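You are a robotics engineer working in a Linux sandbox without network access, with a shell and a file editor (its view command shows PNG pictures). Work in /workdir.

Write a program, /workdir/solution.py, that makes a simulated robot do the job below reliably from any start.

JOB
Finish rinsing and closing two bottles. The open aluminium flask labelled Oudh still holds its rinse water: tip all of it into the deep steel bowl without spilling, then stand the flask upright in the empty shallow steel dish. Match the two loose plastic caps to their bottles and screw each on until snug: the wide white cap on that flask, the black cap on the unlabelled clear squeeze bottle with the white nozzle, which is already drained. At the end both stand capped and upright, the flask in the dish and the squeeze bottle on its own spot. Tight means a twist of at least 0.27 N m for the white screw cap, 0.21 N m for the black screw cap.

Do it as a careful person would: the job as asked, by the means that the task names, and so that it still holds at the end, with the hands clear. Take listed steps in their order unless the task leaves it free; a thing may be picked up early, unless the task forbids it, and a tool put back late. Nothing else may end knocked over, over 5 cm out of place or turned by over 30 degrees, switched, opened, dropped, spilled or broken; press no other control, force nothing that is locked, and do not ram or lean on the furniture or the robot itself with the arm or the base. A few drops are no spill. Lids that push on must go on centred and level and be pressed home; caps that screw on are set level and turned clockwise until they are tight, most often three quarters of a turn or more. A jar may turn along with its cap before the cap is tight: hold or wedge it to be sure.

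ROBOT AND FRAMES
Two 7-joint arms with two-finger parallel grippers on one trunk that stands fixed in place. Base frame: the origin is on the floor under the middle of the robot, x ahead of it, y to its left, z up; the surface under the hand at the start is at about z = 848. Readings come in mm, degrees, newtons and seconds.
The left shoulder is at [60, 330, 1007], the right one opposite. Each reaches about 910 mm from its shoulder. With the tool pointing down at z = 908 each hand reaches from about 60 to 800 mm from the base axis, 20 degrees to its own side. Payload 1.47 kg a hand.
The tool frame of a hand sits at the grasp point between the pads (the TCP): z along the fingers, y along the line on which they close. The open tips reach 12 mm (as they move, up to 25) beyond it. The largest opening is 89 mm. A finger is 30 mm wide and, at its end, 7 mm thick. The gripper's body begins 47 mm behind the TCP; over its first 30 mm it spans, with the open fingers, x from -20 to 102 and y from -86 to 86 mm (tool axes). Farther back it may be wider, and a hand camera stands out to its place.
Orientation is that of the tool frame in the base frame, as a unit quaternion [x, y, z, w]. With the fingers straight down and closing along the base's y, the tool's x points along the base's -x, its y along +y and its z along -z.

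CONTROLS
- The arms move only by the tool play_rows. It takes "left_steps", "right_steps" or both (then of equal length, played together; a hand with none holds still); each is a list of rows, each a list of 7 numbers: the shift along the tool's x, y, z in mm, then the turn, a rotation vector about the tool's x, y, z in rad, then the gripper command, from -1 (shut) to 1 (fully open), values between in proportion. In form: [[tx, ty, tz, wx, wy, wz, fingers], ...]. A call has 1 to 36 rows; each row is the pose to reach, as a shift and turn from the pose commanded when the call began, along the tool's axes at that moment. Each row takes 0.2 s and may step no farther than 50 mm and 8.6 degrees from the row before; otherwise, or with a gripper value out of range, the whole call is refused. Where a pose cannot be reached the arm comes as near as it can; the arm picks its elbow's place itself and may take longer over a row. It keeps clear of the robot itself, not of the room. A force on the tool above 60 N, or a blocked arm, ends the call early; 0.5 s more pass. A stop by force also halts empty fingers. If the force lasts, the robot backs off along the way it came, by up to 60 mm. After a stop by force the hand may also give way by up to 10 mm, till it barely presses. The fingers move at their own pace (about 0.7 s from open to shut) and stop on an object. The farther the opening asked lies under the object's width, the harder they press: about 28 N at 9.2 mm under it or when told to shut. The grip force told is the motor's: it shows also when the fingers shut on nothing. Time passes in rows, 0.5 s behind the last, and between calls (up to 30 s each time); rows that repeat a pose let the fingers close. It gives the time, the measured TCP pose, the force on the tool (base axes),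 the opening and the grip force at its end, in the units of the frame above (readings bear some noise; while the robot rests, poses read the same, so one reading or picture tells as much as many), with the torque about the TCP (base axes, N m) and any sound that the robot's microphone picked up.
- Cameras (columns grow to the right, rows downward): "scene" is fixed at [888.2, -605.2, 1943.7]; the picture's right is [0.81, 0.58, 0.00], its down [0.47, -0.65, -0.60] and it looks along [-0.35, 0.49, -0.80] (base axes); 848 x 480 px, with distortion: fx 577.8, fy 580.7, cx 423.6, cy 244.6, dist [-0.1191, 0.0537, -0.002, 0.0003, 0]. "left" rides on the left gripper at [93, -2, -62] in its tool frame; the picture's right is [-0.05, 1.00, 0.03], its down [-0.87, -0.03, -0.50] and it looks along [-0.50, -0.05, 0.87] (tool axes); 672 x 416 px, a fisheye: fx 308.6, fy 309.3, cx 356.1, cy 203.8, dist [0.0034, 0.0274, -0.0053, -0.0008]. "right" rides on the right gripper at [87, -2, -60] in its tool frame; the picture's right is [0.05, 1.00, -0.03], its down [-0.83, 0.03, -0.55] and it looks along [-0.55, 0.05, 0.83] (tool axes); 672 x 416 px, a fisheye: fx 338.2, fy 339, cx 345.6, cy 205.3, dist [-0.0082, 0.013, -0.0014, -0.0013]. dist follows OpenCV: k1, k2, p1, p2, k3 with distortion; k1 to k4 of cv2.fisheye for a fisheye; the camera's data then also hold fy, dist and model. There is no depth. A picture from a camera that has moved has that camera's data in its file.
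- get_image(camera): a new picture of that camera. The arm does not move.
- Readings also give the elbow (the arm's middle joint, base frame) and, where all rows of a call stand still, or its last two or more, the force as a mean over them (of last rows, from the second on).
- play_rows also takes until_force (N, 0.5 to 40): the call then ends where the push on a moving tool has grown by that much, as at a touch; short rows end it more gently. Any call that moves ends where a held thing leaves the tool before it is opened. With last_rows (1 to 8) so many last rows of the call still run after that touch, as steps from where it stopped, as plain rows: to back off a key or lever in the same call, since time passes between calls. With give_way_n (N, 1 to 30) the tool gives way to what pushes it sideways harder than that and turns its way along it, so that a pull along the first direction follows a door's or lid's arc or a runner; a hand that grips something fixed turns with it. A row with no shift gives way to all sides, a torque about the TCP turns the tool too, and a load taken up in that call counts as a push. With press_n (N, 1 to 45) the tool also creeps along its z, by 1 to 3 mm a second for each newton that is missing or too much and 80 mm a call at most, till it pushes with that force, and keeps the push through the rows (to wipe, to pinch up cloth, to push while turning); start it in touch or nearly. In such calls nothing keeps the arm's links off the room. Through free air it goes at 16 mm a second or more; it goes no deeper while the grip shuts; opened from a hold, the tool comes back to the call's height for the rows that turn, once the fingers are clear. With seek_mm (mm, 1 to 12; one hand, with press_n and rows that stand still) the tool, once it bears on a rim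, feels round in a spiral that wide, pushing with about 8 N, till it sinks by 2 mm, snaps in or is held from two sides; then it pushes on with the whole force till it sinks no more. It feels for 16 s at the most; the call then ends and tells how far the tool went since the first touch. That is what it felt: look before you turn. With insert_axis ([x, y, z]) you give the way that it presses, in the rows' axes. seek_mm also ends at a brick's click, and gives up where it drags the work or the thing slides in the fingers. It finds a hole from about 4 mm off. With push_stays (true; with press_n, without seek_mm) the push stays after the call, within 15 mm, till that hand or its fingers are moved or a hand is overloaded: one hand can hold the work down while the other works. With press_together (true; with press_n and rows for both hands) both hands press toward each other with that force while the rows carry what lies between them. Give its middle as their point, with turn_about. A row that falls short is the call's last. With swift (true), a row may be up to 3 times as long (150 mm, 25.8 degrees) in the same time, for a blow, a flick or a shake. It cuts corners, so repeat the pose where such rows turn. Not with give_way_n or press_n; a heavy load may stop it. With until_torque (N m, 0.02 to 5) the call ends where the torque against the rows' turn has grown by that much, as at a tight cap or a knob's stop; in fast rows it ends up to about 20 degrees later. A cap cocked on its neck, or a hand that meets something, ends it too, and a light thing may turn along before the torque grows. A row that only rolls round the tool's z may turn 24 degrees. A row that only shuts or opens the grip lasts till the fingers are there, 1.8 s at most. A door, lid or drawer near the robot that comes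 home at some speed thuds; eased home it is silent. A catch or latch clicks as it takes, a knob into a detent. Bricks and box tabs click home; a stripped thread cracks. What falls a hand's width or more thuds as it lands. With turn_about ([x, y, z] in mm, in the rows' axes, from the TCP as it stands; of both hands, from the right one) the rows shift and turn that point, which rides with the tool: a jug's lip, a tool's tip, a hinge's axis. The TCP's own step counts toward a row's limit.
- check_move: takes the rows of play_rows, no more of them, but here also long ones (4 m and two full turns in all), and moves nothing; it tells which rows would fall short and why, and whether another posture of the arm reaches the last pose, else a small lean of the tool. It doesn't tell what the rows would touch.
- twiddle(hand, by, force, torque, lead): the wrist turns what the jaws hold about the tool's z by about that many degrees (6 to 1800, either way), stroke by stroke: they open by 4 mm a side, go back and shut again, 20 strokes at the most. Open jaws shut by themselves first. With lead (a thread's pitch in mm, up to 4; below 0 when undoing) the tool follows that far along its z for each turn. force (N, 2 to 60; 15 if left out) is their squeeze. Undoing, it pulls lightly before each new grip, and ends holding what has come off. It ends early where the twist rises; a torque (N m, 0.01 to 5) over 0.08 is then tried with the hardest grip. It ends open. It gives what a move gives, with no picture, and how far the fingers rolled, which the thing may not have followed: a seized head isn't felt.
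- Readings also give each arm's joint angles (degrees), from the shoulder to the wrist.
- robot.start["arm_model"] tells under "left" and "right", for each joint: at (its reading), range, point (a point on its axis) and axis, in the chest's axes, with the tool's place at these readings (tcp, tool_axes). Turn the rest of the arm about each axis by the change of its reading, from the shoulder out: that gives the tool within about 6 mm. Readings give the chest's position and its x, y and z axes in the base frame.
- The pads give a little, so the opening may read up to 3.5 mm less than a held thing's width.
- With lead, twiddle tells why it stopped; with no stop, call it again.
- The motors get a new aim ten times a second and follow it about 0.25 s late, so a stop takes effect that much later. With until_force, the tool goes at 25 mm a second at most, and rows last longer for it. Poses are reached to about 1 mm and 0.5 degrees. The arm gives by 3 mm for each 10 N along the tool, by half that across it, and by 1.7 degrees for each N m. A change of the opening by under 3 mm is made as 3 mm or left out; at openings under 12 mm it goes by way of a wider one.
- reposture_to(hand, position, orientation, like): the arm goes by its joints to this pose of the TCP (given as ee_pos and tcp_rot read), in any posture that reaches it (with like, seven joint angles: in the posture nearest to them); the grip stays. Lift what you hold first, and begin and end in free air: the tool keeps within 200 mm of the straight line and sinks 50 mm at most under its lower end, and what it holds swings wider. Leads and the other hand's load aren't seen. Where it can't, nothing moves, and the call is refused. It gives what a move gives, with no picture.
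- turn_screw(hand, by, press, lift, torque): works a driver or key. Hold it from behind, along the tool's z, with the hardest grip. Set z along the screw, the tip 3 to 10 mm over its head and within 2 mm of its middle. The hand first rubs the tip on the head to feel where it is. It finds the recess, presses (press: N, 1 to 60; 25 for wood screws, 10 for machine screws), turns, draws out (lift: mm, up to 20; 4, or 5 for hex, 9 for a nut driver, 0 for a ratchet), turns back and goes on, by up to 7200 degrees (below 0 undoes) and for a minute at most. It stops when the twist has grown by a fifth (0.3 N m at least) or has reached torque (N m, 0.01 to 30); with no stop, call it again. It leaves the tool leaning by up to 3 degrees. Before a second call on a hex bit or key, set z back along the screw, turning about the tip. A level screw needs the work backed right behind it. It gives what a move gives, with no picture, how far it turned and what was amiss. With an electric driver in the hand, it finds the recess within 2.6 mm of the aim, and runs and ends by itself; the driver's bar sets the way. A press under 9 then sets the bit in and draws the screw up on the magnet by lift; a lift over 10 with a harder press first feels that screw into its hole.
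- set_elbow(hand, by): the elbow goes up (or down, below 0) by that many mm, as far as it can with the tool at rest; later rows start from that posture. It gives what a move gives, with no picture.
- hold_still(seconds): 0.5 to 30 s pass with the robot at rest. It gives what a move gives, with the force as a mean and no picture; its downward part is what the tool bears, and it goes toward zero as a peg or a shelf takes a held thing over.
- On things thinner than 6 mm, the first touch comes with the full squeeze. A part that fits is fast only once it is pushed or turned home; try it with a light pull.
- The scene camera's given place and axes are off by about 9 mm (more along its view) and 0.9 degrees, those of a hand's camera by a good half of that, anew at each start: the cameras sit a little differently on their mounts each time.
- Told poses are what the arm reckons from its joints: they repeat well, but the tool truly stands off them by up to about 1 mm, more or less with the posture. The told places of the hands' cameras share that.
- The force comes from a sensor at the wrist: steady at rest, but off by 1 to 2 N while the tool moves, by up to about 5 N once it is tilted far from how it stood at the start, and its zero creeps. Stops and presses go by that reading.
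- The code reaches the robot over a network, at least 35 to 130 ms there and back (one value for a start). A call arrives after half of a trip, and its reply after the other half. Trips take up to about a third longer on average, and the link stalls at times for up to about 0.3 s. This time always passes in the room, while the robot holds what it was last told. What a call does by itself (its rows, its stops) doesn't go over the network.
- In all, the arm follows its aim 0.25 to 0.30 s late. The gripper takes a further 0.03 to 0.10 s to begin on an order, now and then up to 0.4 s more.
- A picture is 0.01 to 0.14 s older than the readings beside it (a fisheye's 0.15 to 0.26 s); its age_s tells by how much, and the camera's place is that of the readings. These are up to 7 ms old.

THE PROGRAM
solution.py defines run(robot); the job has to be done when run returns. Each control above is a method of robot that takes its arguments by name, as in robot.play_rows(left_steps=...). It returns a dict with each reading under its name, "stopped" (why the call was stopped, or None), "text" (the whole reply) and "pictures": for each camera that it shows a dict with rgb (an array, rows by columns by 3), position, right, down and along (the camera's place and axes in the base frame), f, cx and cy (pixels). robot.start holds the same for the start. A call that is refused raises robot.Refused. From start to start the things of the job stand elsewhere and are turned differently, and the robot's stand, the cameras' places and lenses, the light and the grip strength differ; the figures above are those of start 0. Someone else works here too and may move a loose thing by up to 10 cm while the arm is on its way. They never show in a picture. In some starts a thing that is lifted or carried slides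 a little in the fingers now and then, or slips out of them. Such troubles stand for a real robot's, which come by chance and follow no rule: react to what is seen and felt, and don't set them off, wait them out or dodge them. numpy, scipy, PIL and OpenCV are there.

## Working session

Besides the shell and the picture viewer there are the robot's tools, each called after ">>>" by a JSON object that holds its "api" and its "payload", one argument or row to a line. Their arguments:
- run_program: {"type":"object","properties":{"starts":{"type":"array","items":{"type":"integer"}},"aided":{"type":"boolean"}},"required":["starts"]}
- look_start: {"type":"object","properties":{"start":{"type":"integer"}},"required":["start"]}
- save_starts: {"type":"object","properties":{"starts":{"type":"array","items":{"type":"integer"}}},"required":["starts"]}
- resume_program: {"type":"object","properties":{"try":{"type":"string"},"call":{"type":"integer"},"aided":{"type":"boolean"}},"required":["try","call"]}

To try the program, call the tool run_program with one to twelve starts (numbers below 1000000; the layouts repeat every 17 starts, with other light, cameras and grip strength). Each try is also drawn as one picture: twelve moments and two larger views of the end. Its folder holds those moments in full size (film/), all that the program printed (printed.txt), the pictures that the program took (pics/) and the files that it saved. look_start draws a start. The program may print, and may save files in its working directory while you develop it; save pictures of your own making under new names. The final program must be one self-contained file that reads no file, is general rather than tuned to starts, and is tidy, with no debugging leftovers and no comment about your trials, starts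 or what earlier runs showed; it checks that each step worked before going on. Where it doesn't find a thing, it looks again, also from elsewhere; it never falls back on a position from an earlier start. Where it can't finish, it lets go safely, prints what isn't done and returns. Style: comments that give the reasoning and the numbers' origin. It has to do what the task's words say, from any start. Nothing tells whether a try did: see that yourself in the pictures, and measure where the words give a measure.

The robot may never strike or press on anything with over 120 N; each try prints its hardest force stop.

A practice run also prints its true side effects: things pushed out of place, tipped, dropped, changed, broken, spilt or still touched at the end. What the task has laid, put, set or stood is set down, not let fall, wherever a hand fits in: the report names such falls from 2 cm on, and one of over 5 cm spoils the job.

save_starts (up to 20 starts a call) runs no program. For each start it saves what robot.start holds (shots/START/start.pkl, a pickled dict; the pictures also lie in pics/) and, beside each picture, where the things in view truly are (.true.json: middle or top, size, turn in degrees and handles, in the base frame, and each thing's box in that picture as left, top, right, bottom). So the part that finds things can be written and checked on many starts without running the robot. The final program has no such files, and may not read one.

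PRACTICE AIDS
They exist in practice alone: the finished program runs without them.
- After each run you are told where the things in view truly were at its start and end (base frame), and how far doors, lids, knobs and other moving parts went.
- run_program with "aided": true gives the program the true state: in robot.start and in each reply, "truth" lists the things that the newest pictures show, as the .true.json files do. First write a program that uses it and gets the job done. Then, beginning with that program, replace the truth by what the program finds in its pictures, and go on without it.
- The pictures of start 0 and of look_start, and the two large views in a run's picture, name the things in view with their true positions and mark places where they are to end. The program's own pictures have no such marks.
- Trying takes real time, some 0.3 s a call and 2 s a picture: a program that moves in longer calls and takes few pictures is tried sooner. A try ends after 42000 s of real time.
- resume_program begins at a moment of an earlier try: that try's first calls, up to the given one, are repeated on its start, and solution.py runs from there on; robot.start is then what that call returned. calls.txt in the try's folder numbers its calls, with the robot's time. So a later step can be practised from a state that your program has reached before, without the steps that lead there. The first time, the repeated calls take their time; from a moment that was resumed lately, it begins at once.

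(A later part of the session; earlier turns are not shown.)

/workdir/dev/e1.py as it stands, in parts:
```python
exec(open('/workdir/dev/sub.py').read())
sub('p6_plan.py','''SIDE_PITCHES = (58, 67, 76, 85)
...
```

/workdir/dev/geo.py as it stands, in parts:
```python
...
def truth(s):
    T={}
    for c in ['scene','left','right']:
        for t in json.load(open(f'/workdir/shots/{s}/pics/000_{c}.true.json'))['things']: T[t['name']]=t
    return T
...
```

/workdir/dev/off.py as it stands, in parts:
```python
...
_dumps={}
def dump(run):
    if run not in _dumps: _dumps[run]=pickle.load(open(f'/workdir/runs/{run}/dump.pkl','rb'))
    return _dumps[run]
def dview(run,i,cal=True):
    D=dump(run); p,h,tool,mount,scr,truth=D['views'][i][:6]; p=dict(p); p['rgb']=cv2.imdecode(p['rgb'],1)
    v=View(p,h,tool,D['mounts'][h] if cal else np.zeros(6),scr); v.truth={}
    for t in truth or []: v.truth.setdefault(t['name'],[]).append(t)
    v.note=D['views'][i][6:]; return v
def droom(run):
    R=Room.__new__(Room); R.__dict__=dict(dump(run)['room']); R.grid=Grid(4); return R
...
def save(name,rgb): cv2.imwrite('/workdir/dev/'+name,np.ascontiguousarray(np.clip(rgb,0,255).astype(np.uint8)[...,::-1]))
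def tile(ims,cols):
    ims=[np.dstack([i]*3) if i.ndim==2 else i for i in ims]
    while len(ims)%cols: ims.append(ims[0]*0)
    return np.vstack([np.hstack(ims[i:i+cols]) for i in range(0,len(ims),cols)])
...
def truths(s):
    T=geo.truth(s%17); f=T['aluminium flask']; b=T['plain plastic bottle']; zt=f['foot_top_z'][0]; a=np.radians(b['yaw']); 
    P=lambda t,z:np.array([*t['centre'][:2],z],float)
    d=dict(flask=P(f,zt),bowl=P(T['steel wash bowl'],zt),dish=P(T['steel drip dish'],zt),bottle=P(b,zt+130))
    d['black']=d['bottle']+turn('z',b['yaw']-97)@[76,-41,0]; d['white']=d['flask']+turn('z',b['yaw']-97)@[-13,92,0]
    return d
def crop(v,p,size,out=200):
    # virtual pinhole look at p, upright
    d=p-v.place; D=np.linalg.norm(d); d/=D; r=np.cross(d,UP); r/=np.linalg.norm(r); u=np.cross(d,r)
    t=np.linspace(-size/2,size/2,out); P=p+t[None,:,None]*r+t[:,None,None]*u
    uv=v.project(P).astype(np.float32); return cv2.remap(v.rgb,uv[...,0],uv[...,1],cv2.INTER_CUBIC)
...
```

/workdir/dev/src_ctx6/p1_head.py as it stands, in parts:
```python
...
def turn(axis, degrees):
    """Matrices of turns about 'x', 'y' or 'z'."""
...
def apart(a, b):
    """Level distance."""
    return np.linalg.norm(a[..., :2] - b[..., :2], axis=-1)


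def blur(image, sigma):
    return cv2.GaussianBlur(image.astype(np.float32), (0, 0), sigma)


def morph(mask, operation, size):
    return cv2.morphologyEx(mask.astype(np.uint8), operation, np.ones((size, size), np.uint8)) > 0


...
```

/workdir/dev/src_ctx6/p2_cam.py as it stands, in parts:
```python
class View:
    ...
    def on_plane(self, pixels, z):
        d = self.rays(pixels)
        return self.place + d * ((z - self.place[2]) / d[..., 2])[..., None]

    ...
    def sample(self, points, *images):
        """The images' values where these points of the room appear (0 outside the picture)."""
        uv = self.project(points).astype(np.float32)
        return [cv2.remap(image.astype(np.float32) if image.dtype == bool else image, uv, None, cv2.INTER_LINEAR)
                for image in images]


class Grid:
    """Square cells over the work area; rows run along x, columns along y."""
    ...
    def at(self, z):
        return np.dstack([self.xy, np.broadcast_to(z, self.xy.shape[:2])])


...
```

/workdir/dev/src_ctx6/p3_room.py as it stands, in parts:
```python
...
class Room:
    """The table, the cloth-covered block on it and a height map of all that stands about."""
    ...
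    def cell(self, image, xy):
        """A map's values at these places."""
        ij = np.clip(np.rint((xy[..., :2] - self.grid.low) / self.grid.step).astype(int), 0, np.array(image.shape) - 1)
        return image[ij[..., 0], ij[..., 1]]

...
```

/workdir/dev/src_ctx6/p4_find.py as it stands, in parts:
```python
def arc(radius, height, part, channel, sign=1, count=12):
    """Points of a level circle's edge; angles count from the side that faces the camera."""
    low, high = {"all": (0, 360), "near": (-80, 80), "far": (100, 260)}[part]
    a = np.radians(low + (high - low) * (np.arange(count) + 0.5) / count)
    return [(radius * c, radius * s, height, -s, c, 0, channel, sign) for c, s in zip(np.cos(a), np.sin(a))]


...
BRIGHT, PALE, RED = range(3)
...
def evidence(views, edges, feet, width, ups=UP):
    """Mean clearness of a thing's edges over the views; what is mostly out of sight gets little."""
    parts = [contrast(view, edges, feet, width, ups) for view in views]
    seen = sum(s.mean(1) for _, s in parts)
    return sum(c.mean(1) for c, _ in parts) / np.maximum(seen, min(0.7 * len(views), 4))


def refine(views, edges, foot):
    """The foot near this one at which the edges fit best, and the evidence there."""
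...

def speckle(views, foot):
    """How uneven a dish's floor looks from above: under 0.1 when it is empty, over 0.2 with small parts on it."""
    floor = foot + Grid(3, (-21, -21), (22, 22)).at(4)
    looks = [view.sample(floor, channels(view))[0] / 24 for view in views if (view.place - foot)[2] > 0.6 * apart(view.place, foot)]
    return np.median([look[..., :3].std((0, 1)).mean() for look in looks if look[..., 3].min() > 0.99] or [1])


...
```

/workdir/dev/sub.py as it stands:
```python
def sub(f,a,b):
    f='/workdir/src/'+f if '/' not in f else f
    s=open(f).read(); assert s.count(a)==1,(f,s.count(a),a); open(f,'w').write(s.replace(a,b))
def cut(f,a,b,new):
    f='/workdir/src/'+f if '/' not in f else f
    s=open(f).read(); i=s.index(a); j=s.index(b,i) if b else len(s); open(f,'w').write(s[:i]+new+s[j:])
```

```bash
cd /workdir && cat > dev/a1.py <<'E'
exec(open('/workdir/dev/off.py').read())
ims=[]
for run in ('031_start1','029_start110'):
    s=int(run.split('start')[1]); T=geo.truth(s%17); b=T['plain plastic bottle']; f=T['aluminium flask']
    vs=[dview(run,i) for i in range(18)]; R=Room(vs,droom(run).cloth_z)
    roll=np.array(b['centre'])+turn('z',b['yaw']-97)@[-73,182,0]; roll[2]=R.cloth_z+33
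    bk=np.array(f['centre'])+turn('z',f['yaw']-83)@[-36,261,0]; bk[2]=R.table_z+28
    print([ (t['centre'],t['size']) for v in vs for t in v.truth.get('small glass beaker',[])][:1],bk)
    for p in (roll,bk):
        m=apart(R.grid.xy,p)<25; print(run,(R.rises[m]>0).sum(),R.rises[m].max())
        ws=sorted([v for v in vs if v.sample(p[None,None],v.valid)[0][0,0]>0.99],key=lambda v:np.linalg.norm(v.place-p))[:10]
        row=[]
        for v in ws:
            c=crop(v,p,110,135); rgb=v.rgb; v.rgb=(v.things*255).astype(np.uint8); m=crop(v,p,110,135)>127; v.rgb=rgb
            c[cv2.morphologyEx(m.astype(np.uint8),cv2.MORPH_GRADIENT,np.ones((2,2)))>0]=(0,255,0); row.append(c)
        while len(row)<10: row.append(row[0]*0)
        ims+=row
save('m.png',tile(ims,10))
E
python dev/a1.py
```

```text
[([702.0, 252.0, 737.0], [44.0, 44.0, 59.0])] [641.93 314.54 737.38]
031_start1 0 0.0
031_start1 0 0.0
[] [ 609.08 -425.81  734.77]
029_start110 0 0.0
029_start110 11 91.0
```

View /workdir/dev/m.png

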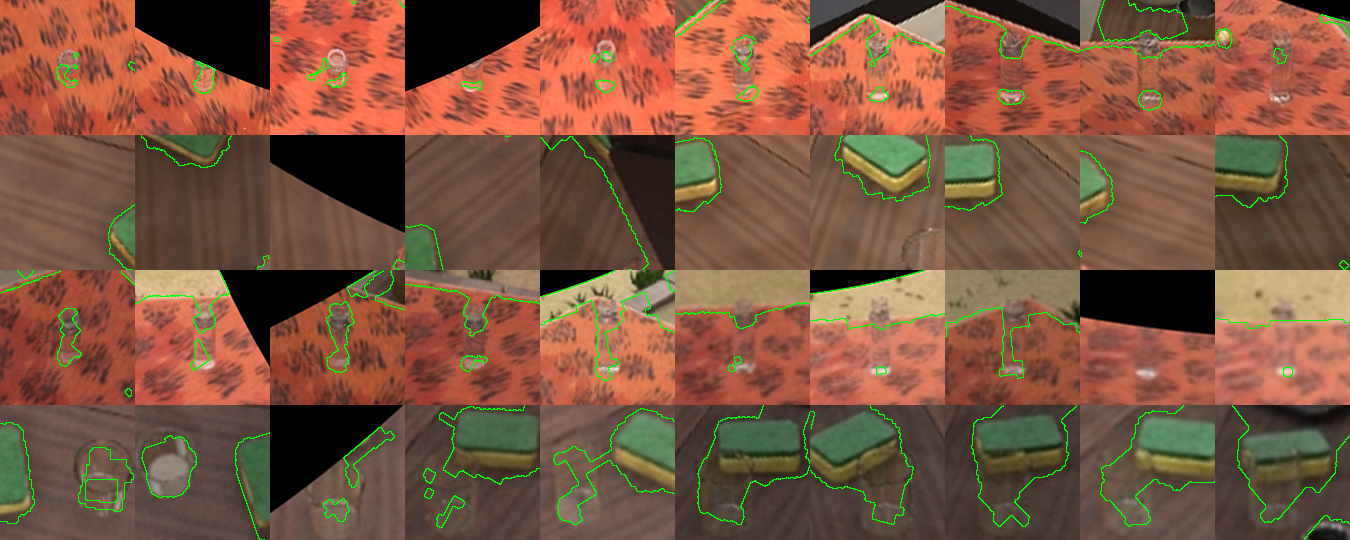

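```bash
cd /workdir && cat > dev/a4.py <<'E'
exec(open('/workdir/dev/off.py').read())
def pale(R,views):
    total=seen=0; P=R.grid.at(R.ground+2); looks=[]
    for v in views:
        level=np.log(blur(v.rgb,1.2)+8)
        pixels=np.dstack(np.indices(v.grey.shape)[::-1]).astype(float)
        on_block=R.cell(R.block,v.on_plane(pixels,R.cloth_z))
        l,a,b=v.sample(P,level,v.valid&on_block,v.valid&~on_block)
        out=np.full(l.shape,np.nan,np.float32)
        for w in ((a>.99)&R.block,(b>.99)&~R.block&R.table):
            bare=w&(R.rises==0)
            rel=l-blur(l*bare[...,None],8)/(blur(bare,8)[...,None]+1e-6); out[w]=rel[w]
        looks.append(np.minimum(out[...,2],out[...,2]-out[...,0]))
    looks=np.array(looks); n=np.isfinite(looks).sum(0)
    import warnings; warnings.simplefilter('ignore')
    return np.where(n>=3,np.nanmedian(looks,0),0),np.where(n>=3,np.nanmean(np.clip(looks,-.2,.2),0),0)
if __name__=='__main__':
  ims=[]
  for run in ('031_start1','029_start110'):
    vs=[dview(run,i) for i in range(18)]; R=Room(vs,droom(run).cloth_z)
    for p in pale(R,vs):
        im=cv2.applyColorMap(np.clip(p*1700,0,255).astype(np.uint8),cv2.COLORMAP_JET)[...,::-1].copy(); im[R.rises>0]=255
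        ims.append(cv2.resize(im[::-1,::-1],None,fx=2.2,fy=2.2,interpolation=cv2.INTER_NEAREST))
  save('m.png',tile(ims,2))
E
python dev/a4.py
```

```text
(no output)
```

View /workdir/dev/m.png

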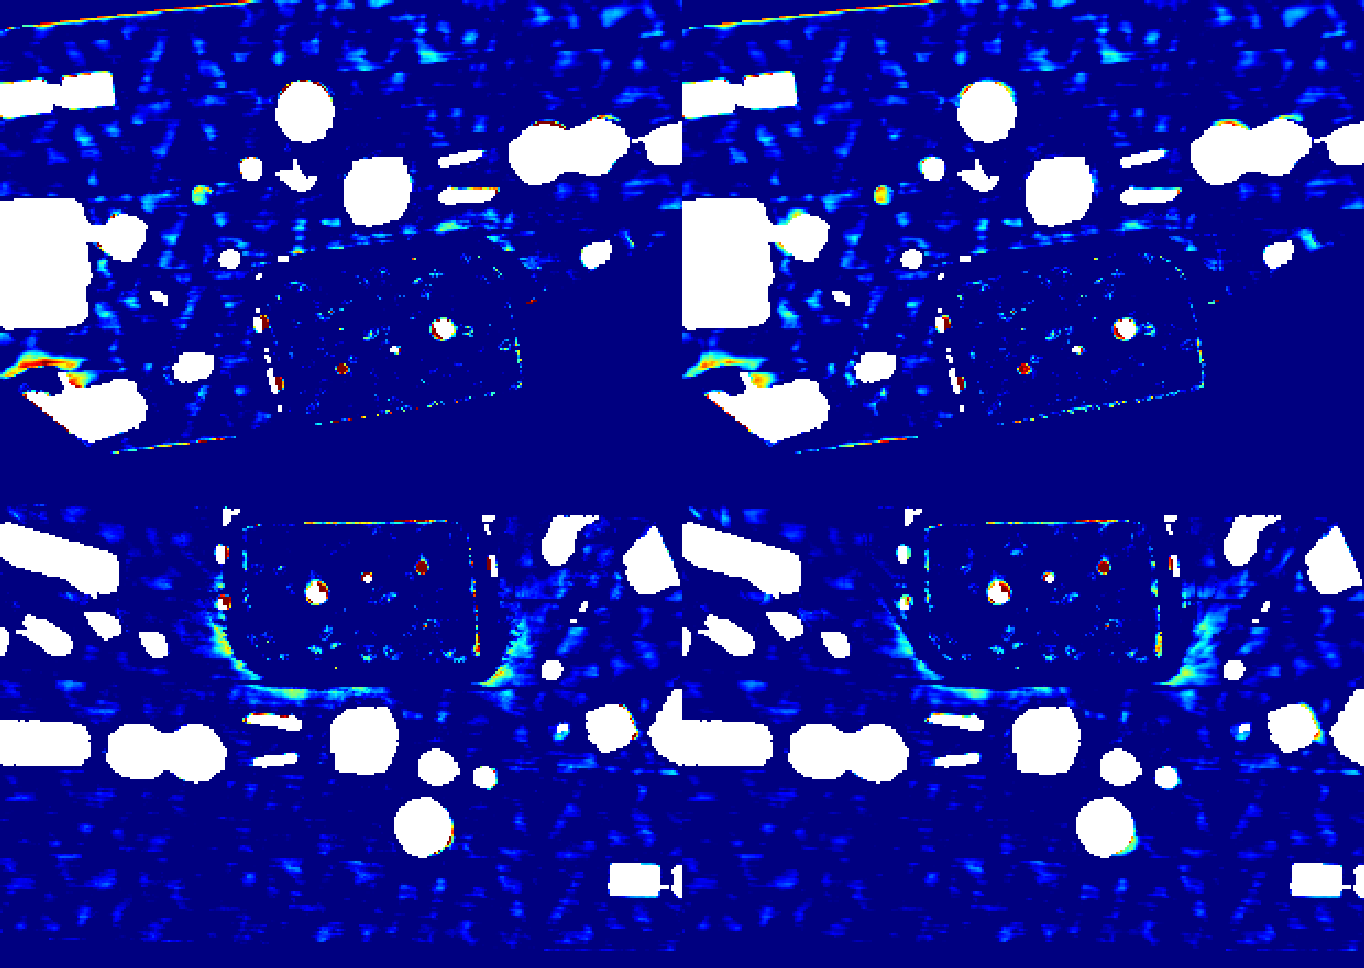

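```bash
cd /workdir && nproc && cat > dev/a5.py <<'E'
exec(open('/workdir/dev/off.py').read())
cv2.setNumThreads(1)
runs=sorted(os.path.basename(os.path.dirname(p)) for p in glob.glob('/workdir/runs/0[123]*/dump.pkl'))
seen={}
for run in runs: seen[int(run.split('start')[1])]=run
def job(run):
    vs=[dview(run,i) for i in range(18)]; R=Room(vs,droom(run).cloth_z)
    P=R.grid.at(R.ground+2); total=0; n=0
    for v in vs:
        level=np.log(blur(v.rgb,1.2)+8)
        pixels=np.dstack(np.indices(v.grey.shape)[::-1]).astype(float)
        on_block=R.cell(R.block,v.on_plane(pixels,R.cloth_z))
        l,a,b=v.sample(P,level,v.valid&on_block,v.valid&~on_block)
        for w in ((a>.99)&R.block,(b>.99)&~R.block&R.table):
            bare=w&(R.rises==0)
            rel=l-blur(l*bare[...,None],8)/(blur(bare,8)[...,None]+1e-6); B,D=rel[...,2],rel[...,2]-rel[...,0]
            cues=np.dstack([np.minimum(B,D),np.minimum(B,2*D),np.minimum(B,4*D),B,(B+D)/2]).clip(-.2,.2)
            total=total+cues*w[...,None]; n=n+w
    bk=[t['centre'] for v in vs for t in v.truth.get('small glass beaker',[])][:1]
    _dumps.clear()
    return run,(total/np.maximum(n,3)[...,None]),{k:v for k,v in R.__dict__.items() if k!='grid'},bk
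from multiprocessing import Pool
with Pool(4) as p: out=p.map(job,[r for s,r in sorted(seen.items())],1)
pickle.dump(out,open('/workdir/dev/glass.pkl','wb'))
E
time python dev/a5.py; cat > dev/a6.py <<'E'
exec(open('/workdir/dev/off.py').read())
out=pickle.load(open('/workdir/dev/glass.pkl','rb')); G=Grid(4); BK={}
for run,c,R,bk in out:
    if bk: BK[int(run.split('start')[1])%17]=np.array(bk[0])
rows=[]
for run,c,R,bk in out:
    s=int(run.split('start')[1])%17; b=geo.truth(s)['plain plastic bottle']; roll=np.array(b['centre'])+turn('z',b['yaw']-97)@[-73,182,0]; bk=BK[s]
    c=blur(c,1.3); far=~ndimage.binary_dilation(R['rises']>0,iterations=6)
    top=ndimage.binary_erosion(R['block'],iterations=4)&far&(apart(G.xy,roll)>40)&(apart(G.xy,np.array(b['centre']))>50)
    tab=ndimage.binary_erosion(R['table'],iterations=6)&~ndimage.binary_dilation(R['block'],iterations=8)&far&(apart(G.xy,bk)>45)&(np.abs(G.xy[...,1])<380)&(G.xy[...,0]<920)
    rows.append([c[apart(G.xy,roll)<12].max(0),c[top].max(0),c[apart(G.xy,bk)<20].max(0),c[tab].max(0),np.full(5,(R['rises'][apart(G.xy,bk)<22]>30).sum())])
rows=np.array(rows)
for i,n in enumerate(('roll','cloth false','beaker','wood false')): print(n,*np.round(np.percentile(rows[:,i],[0,10,50,90,100],axis=0).T*100).astype(int))
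print('beaker cells now',np.sort(rows[:,4,0]).astype(int))
m=rows[:,4,0]==0; print(np.round(np.sort(rows[m,2],0).T*100).astype(int))
E
python dev/a6.py
```

```text
2
roll [12 14 17 17 18] [12 15 17 18 19] [12 15 17 18 19] [14 17 18 18 19] [14 16 18 18 19]
cloth false [1 2 3 4 6] [1 2 3 4 6] [1 2 2 4 5] [11 12 14 16 17] [ 6  7  8  9 12]
beaker [ 2  4  9 16 20] [ 3  5 12 19 20] [ 3  5 13 20 20] [ 4  8 14 20 20] [ 4  7 14 19 20]
wood false [4 5 6 7 8] [ 6  7  9 11 12] [ 6  7 10 13 14] [ 9 10 12 15 15] [ 7  8  9 11 12]
beaker cells now [ 0  0  0  0  0  0  0  0  0  0  0  1  1  1 11 14 16 24 46 49 54 56 61 62 68 68 76 82 86 90 90 91 92 92 92 93 93 94 94 97]
[[ 2  2  4  4  5  5  5  6  8  9  9]
 [ 3  3  5  6  7  8 10 10 11 12 12]
 [ 3  3  5  5  7  8 10 11 11 13 13]
 [ 4  4  8  8  9 10 11 12 13 14 14]
 [ 4  5  6  7  8  8  9  9 11 11 12]]
real	3m13.699s
user	6m10.934s
sys	0m12.860s
```

```bash
cd /workdir && cat > dev/a1.py <<'E'
exec(open('/workdir/dev/off.py').read())
out=pickle.load(open('/workdir/dev/glass.pkl','rb')); G=Grid(4); BK={}
for run,c,R,bk in out:
    if bk: BK[int(run.split('start')[1])%17]=np.array(bk[0])
pickle.dump(BK,open('/workdir/dev/bk.pkl','wb'))
print([(s,int(apart(BK[s],truths(s)['white'])),int(apart(BK[s],truths(s)['flask'])),int(BK[s][1])) for s in sorted(BK)])
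ims=[]
miss=[(run,R) for run,c,R,bk in out if (R['rises'][apart(G.xy,BK[int(run.split('start')[1])%17])<22]>30).sum()==0]; print([m[0] for m in miss])
for run,R in miss[::2][:5]:
    p=np.r_[BK[int(run.split('start')[1])%17][:2],R['table_z']+28]; vs=[dview(run,i) for i in range(18)]
    ws=sorted([v for v in vs if v.sample(p[None,None],v.valid)[0][0,0]>0.99],key=lambda v:np.linalg.norm(v.place-p))[:9]
    row=[crop(v,p,100,150) for v in ws]
    while len(row)<9: row.append(row[0]*0)
    ims+=row
save('m.png',tile(ims,9))
E
python dev/a1.py
```

```text
[(0, 171, 263, 365), (1, 93, 185, 252), (2, 185, 277, -428), (3, 106, 196, -389), (4, 168, 256, 268), (5, 195, 288, 387), (6, 174, 263, 289), (7, 197, 289, -437), (8, 148, 235, -396), (9, 184, 277, 337), (10, 195, 285, -379), (11, 144, 233, -319), (12, 205, 298, 367), (13, 199, 292, 373), (14, 162, 255, 313), (15, 201, 289, 345), (16, 197, 288, -441)]
['031_start1', '016_start5', '016_start7', '018_start10', '019_start16', '024_start19', '027_start27', '027_start30', '028_start101', '028_start103', '029_start111']
```

View /workdir/dev/m.png

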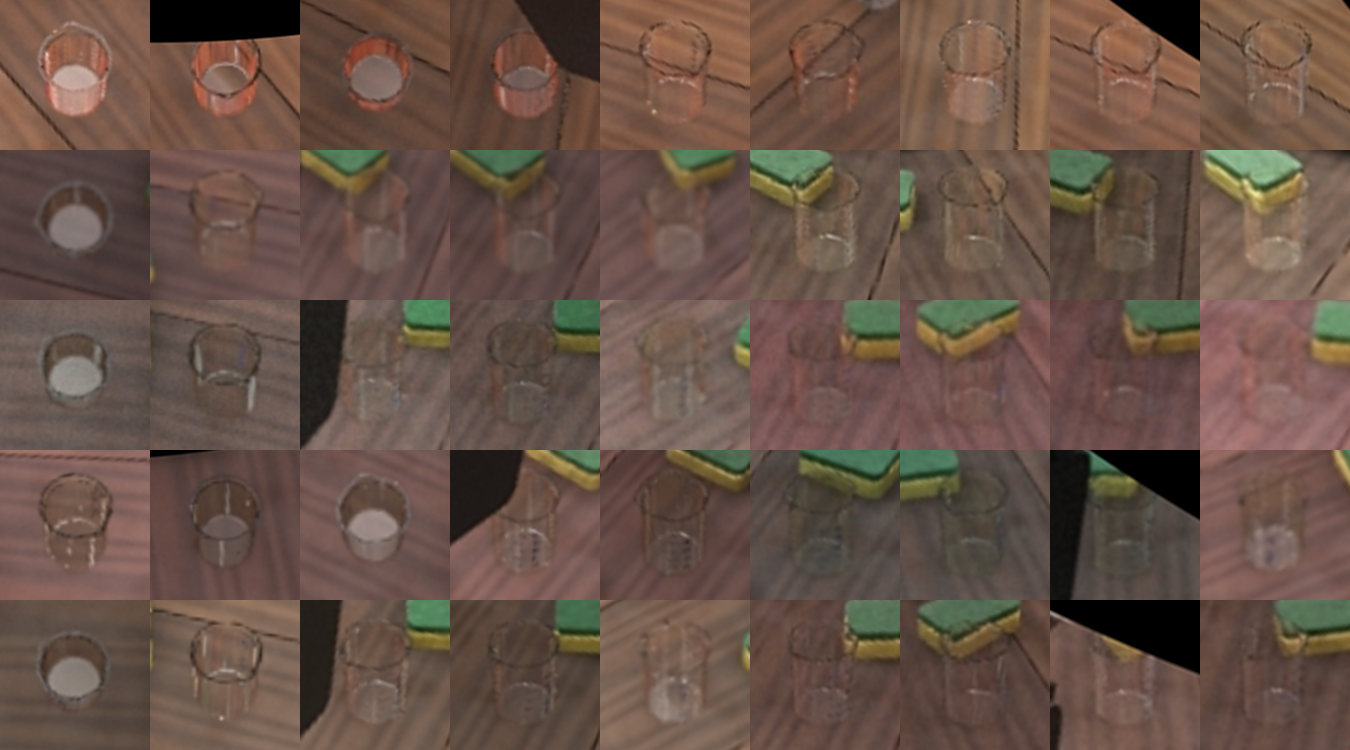

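```bash
cd /workdir && cat > dev/a7.py <<'E'
exec(open('/workdir/dev/off.py').read())
cv2.setNumThreads(1)
out=pickle.load(open('/workdir/dev/glass.pkl','rb')); G=Grid(4); BK=pickle.load(open('/workdir/dev/bk.pkl','rb'))
EB=[np.array(e,float) for e in (arc(18,3,'all',PALE,1,16),arc(16.5,3,'all',PALE,1,16))]
ER=[np.array(e,float) for e in (arc(8.5,2,'all',PALE,1,16),arc(8.5,2,'all',PALE,1,12)+arc(8.5,2,'all',BRIGHT,1,12))]
def job(k):
    run,_,R,_=out[k]; s=int(run.split('start')[1])%17; b=geo.truth(s)['plain plastic bottle']; roll=np.array(b['centre'])+turn('z',b['yaw']-97)@[-73,182,0]; bk=BK[s]
    vs=[dview(run,i) for i in range(18)]; _dumps.clear(); P=G.at(R['ground']); res=[]
    for E,area,p in ((EB,R['table']&~ndimage.binary_dilation(R['block'],iterations=8)&(np.abs(G.xy[...,1])<470)&(G.xy[...,0]<920),bk),(ER,R['block'],roll)):
        cells=P[area&((R['rises']==0)|(apart(P,p)<12))]
        for e in E:
            sc=np.concatenate([evidence(vs,e,part,3.0) for part in np.array_split(cells,1+len(cells)//1000)])
            d=apart(cells,p); res+=[sc[d<8].max(),sc[d>35].max()]
    return res
from multiprocessing import Pool
with Pool(2) as p: r=np.array(p.map(job,range(len(out)),1))
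for i in range(8): print(['true ','false'][i%2],np.round(np.sort(r[:,i])*100).astype(int))
E
time python dev/a7.py
```

```text
true  [14 14 16 17 17 17 19 19 19 20 21 22 22 23 24 24 24 25 25 25 26 26 26 26 28 28 28 29 29 29 30 31 31 31 32 32 34 34 34 35]
false [21 21 21 21 22 22 22 22 22 23 23 23 23 23 23 23 23 24 24 24 24 24 24 24 24 24 25 25 25 25 25 25 25 26 26 26 26 26 27 27]
true  [11 12 13 14 15 16 16 17 17 17 17 17 18 18 19 19 20 20 21 21 21 22 22 22 22 22 23 23 23 24 24 24 25 25 26 26 26 27 29 29]
false [18 19 19 19 19 20 20 20 21 21 21 21 21 22 22 22 23 23 23 23 24 24 24 24 24 24 24 24 24 25 25 25 25 25 25 25 26 27 28 29]
true  [41 44 45 45 46 46 46 46 47 48 49 49 49 50 51 51 51 54 54 55 55 60 61 62 62 64 65 65 66 67 67 68 69 69 70 70 71 71 74 78]
false [26 27 28 28 29 29 29 30 33 33 33 33 34 35 35 35 37 37 39 39 39 39 39 40 41 42 43 44 45 45 46 48 49 49 52 52 54 54 55 56]
true  [38 40 40 41 41 42 42 42 43 44 45 45 46 47 47 47 48 48 48 51 53 58 59 59 60 61 63 63 63 64 64 65 66 67 68 68 69 69 72 76]
false [31 32 33 33 34 34 34 35 35 36 36 36 36 37 37 37 38 38 39 40 40 41 41 42 42 44 45 46 46 46 48 49 50 50 53 53 55 56 56 56]
real	1m28.145s
user	2m51.114s
sys	0m3.026s
```

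```bash
cd /workdir && sed -i "s/arc(16.5,3,'all',PALE,1,16))/arc(19.5,2,'all',PALE,1,16))/; s/((R\['rises'\]==0)|/(~ndimage.binary_dilation(R['rises']>0,iterations=7)|/" dev/a7.py && time python dev/a7.py
```

```text
true  [14 14 16 17 17 17 19 19 19 20 21 22 22 23 24 24 24 25 25 25 26 26 26 26 28 28 28 29 29 29 30 31 31 31 32 32 34 34 34 35]
false [13 14 14 14 14 14 14 14 14 14 15 15 15 15 15 15 15 15 15 15 15 15 16 16 16 16 16 16 17 17 18 18 18 18 18 20 20 21 21 22]
true  [15 15 15 16 17 17 18 20 21 21 23 23 24 24 24 25 25 26 26 27 28 28 29 29 30 33 33 33 34 34 34 34 35 36 36 39 39 40 40 42]
false [13 13 13 13 13 14 14 14 14 14 14 14 14 14 14 14 14 15 15 15 15 15 15 15 16 16 16 16 16 16 17 17 18 18 18 18 19 19 19 21]
true  [41 44 45 45 46 46 46 46 47 48 49 49 49 50 51 51 51 54 54 55 55 60 61 62 62 64 65 65 66 67 67 68 69 69 70 70 71 71 74 78]
false [22 23 23 23 24 24 25 25 26 26 26 26 26 27 27 27 27 28 28 28 28 28 28 29 29 29 29 29 29 30 30 31 31 31 32 33 33 34 34 37]
true  [38 40 40 41 41 42 42 42 43 44 45 45 46 47 47 47 48 48 48 51 53 58 59 59 60 61 63 63 63 64 64 65 66 67 68 68 69 69 72 76]
false [28 28 29 29 29 29 30 30 30 30 31 31 31 32 33 33 33 33 33 33 34 34 34 35 35 35 35 35 36 36 36 36 36 37 37 38 39 39 40 42]
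real	1m11.370s
user	2m15.888s
sys	0m3.367s
```

```bash
cd /workdir && cat > dev/e2.py <<'E'
exec(open('/workdir/dev/sub.py').read())
sub('p4_find.py','''def speckle(views, foot):''','''def mark_glassware(views, room):
    """Enter the glass beaker and the roll-on bottle where the height map misses them: their floors show as pale discs."""
    wood = room.table & ~ndimage.binary_dilation(room.block, iterations=8) & (apart(room.grid.xy, np.array([550, 0])) < 480)
    mapped = room.rises > 0
    # Bare wood and cloth show such a disc with less evidence than this. Of the beaker, the map may hold a mere speck.
    for ground, taken, radius, height, least in ((wood, morph(mapped, cv2.MORPH_OPEN, 3), 19.5, 59, 0.2),
                                                 (room.block, mapped, 8.5, 66, 0.38)):
        cells = room.grid.at(room.ground)[ground & ~ndimage.binary_dilation(taken, iterations=7)]
        foot, clearness = search(views, np.array(arc(radius, 2, "all", PALE, 1, 16)), cells)[0]
        if clearness > least:
            room.rises[apart(room.grid.xy, foot) < radius + 4] = height


def speckle(views, foot):''')
E
python dev/e2.py; cat > dev/a8.py <<'E'
exec(open('/workdir/dev/off.py').read())
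cv2.setNumThreads(1)
out=pickle.load(open('/workdir/dev/glass.pkl','rb')); G=Grid(4); BK=pickle.load(open('/workdir/dev/bk.pkl','rb'))
_s=search; got=[]
def search(*a): r=_s(*a); got.append(r[0]); return r
def job(k):
    run,_,Rd,_=out[k]; s=int(run.split('start')[1])%17; b=geo.truth(s)['plain plastic bottle']; roll=np.array(b['centre'])+turn('z',b['yaw']-97)@[-73,182,0]; bk=BK[s]
    vs=[dview(run,i) for i in range(18)]; _dumps.clear(); R=Room.__new__(Room); R.__dict__=dict(Rd); R.grid=G; got.clear(); before=R.rises.copy()
    mark_glassware(vs,R); t=''
    for (f,c),p,l in zip(got,(bk,roll),(.2,.38)):
        if c>l and apart(f,p)>12: t+=' FALSE %s %.2f'%(f[:2].astype(int),c)
    return run[9:],[(r[apart(G.xy,p)<22]>30).sum() for p in (bk,roll) for r in (before,R.rises)],t,got[1][1] if apart(got[1][0],roll)<12 else 0
from multiprocessing import Pool
with Pool(2) as p: r=p.map(job,range(len(out)),1)
for a,b,c,d in r:
    if b[0]<20 or b[2]<4 or c: print(a,*b,c,'%.2f'%d,end=' | ')
E
time python dev/a8.py
```

```text
1 0 94 0 31  0.43 | 3 11 11 0 32  0.58 | 5 0 92 11 11  0.00 | 7 0 96 13 13  0.00 | 9 1 1 8 8  0.00 | 10 0 96 11 11  0.00 | 11 1 1 12 12  0.00 | 16 0 0 9 9  FALSE [218 -44] 0.20 0.00 | 19 0 94 4 4  0.00 | 25 97 97 15 15  FALSE [ 212 -149] 0.24 0.00 | 27 0 0 21 21  0.00 | 30 0 0 21 21  0.00 | 101 0 92 13 13  0.00 | 103 0 94 1 1  0.00 | 105 14 14 28 28  FALSE [ 213 -301] 0.24 0.00 | 106 24 24 3 3  0.00 | 108 1 92 4 4  0.00 | 110 16 16 0 30  0.62 | 111 0 96 8 8  0.00 | 
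real	0m49.983s
user	1m28.880s
sys	0m3.437s
```

```bash
cd /workdir && cat > dev/e2.py <<'E'
exec(open('/workdir/dev/sub.py').read())
sub('p4_find.py','''room.table & ~ndimage.binary_dilation(room.block, iterations=8) & (apart(room.grid.xy, np.array([550, 0])) < 480)''','''ndimage.binary_erosion(room.table & ~room.block, iterations=12) & (np.abs(room.grid.xy[..., 1]) < 450)''')
sub('p4_find.py','cv2.MORPH_OPEN, 3), 19.5','cv2.MORPH_OPEN, 5), 19.5')
E
python dev/e2.py; python dev/a8.py
```

```text
1 0 94 0 31  0.43 | 3 11 11 0 32  0.58 | 5 0 92 11 11  0.00 | 7 0 96 13 13  0.00 | 9 1 1 8 8  0.00 | 10 0 0 11 11  FALSE [ 843 -352] 0.27 0.00 | 11 1 1 12 12  FALSE [ 890 -361] 0.23 0.00 | 16 0 0 9 9  0.00 | 19 0 94 4 4  0.00 | 27 0 0 21 21  0.00 | 30 0 0 21 21  0.00 | 101 0 92 13 13  0.00 | 103 0 94 1 1  0.00 | 105 14 14 28 28  0.00 | 106 24 24 3 3  0.00 | 108 1 92 4 4  0.00 | 110 16 97 0 30  0.62 | 111 0 96 8 8  0.00 | 
```

```bash
cd /workdir && sed -i 's/cv2.MORPH_OPEN, 5), 19.5/cv2.MORPH_OPEN, 3), 19.5/' src/p4_find.py && cat > dev/a9.py <<'E'
exec(open('/workdir/dev/off.py').read())
out=pickle.load(open('/workdir/dev/glass.pkl','rb')); G=Grid(4); BK=pickle.load(open('/workdir/dev/bk.pkl','rb'))
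for run,_,R,_ in out:
    s=int(run.split('start')[1])
    if s in (3,9,11,16,27,30,105):
        p=BK[s%17]; r=R['rises']; m=apart(G.xy,p)<24; d=apart(G.xy,p)[(r>0)&~m].min()
        vs=[dview(run,i) for i in range(18)]
        print(s,(r[m]>0).sum(),np.unique(r[m]).astype(int),'next %d'%d,'ev %.2f'%refine(vs,np.array(arc(19.5,2,'all',PALE,1,16)),np.r_[p[:2],R['table_z']])[1])
E
python dev/a9.py
```

```text
3 48 [ 0  7 13 19 25 31 37] next 95 ev 0.14
9 65 [ 0  7 13 19 25 31] next 77 ev 0.26
11 38 [ 0  7 13 19 25 31] next 110 ev 0.36
16 0 [0] next 55 ev 0.18
27 0 [0] next 66 ev 0.18
30 0 [0] next 67 ev 0.15
105 55 [ 0  7 13 19 25 31 37] next 95 ev 0.34
```

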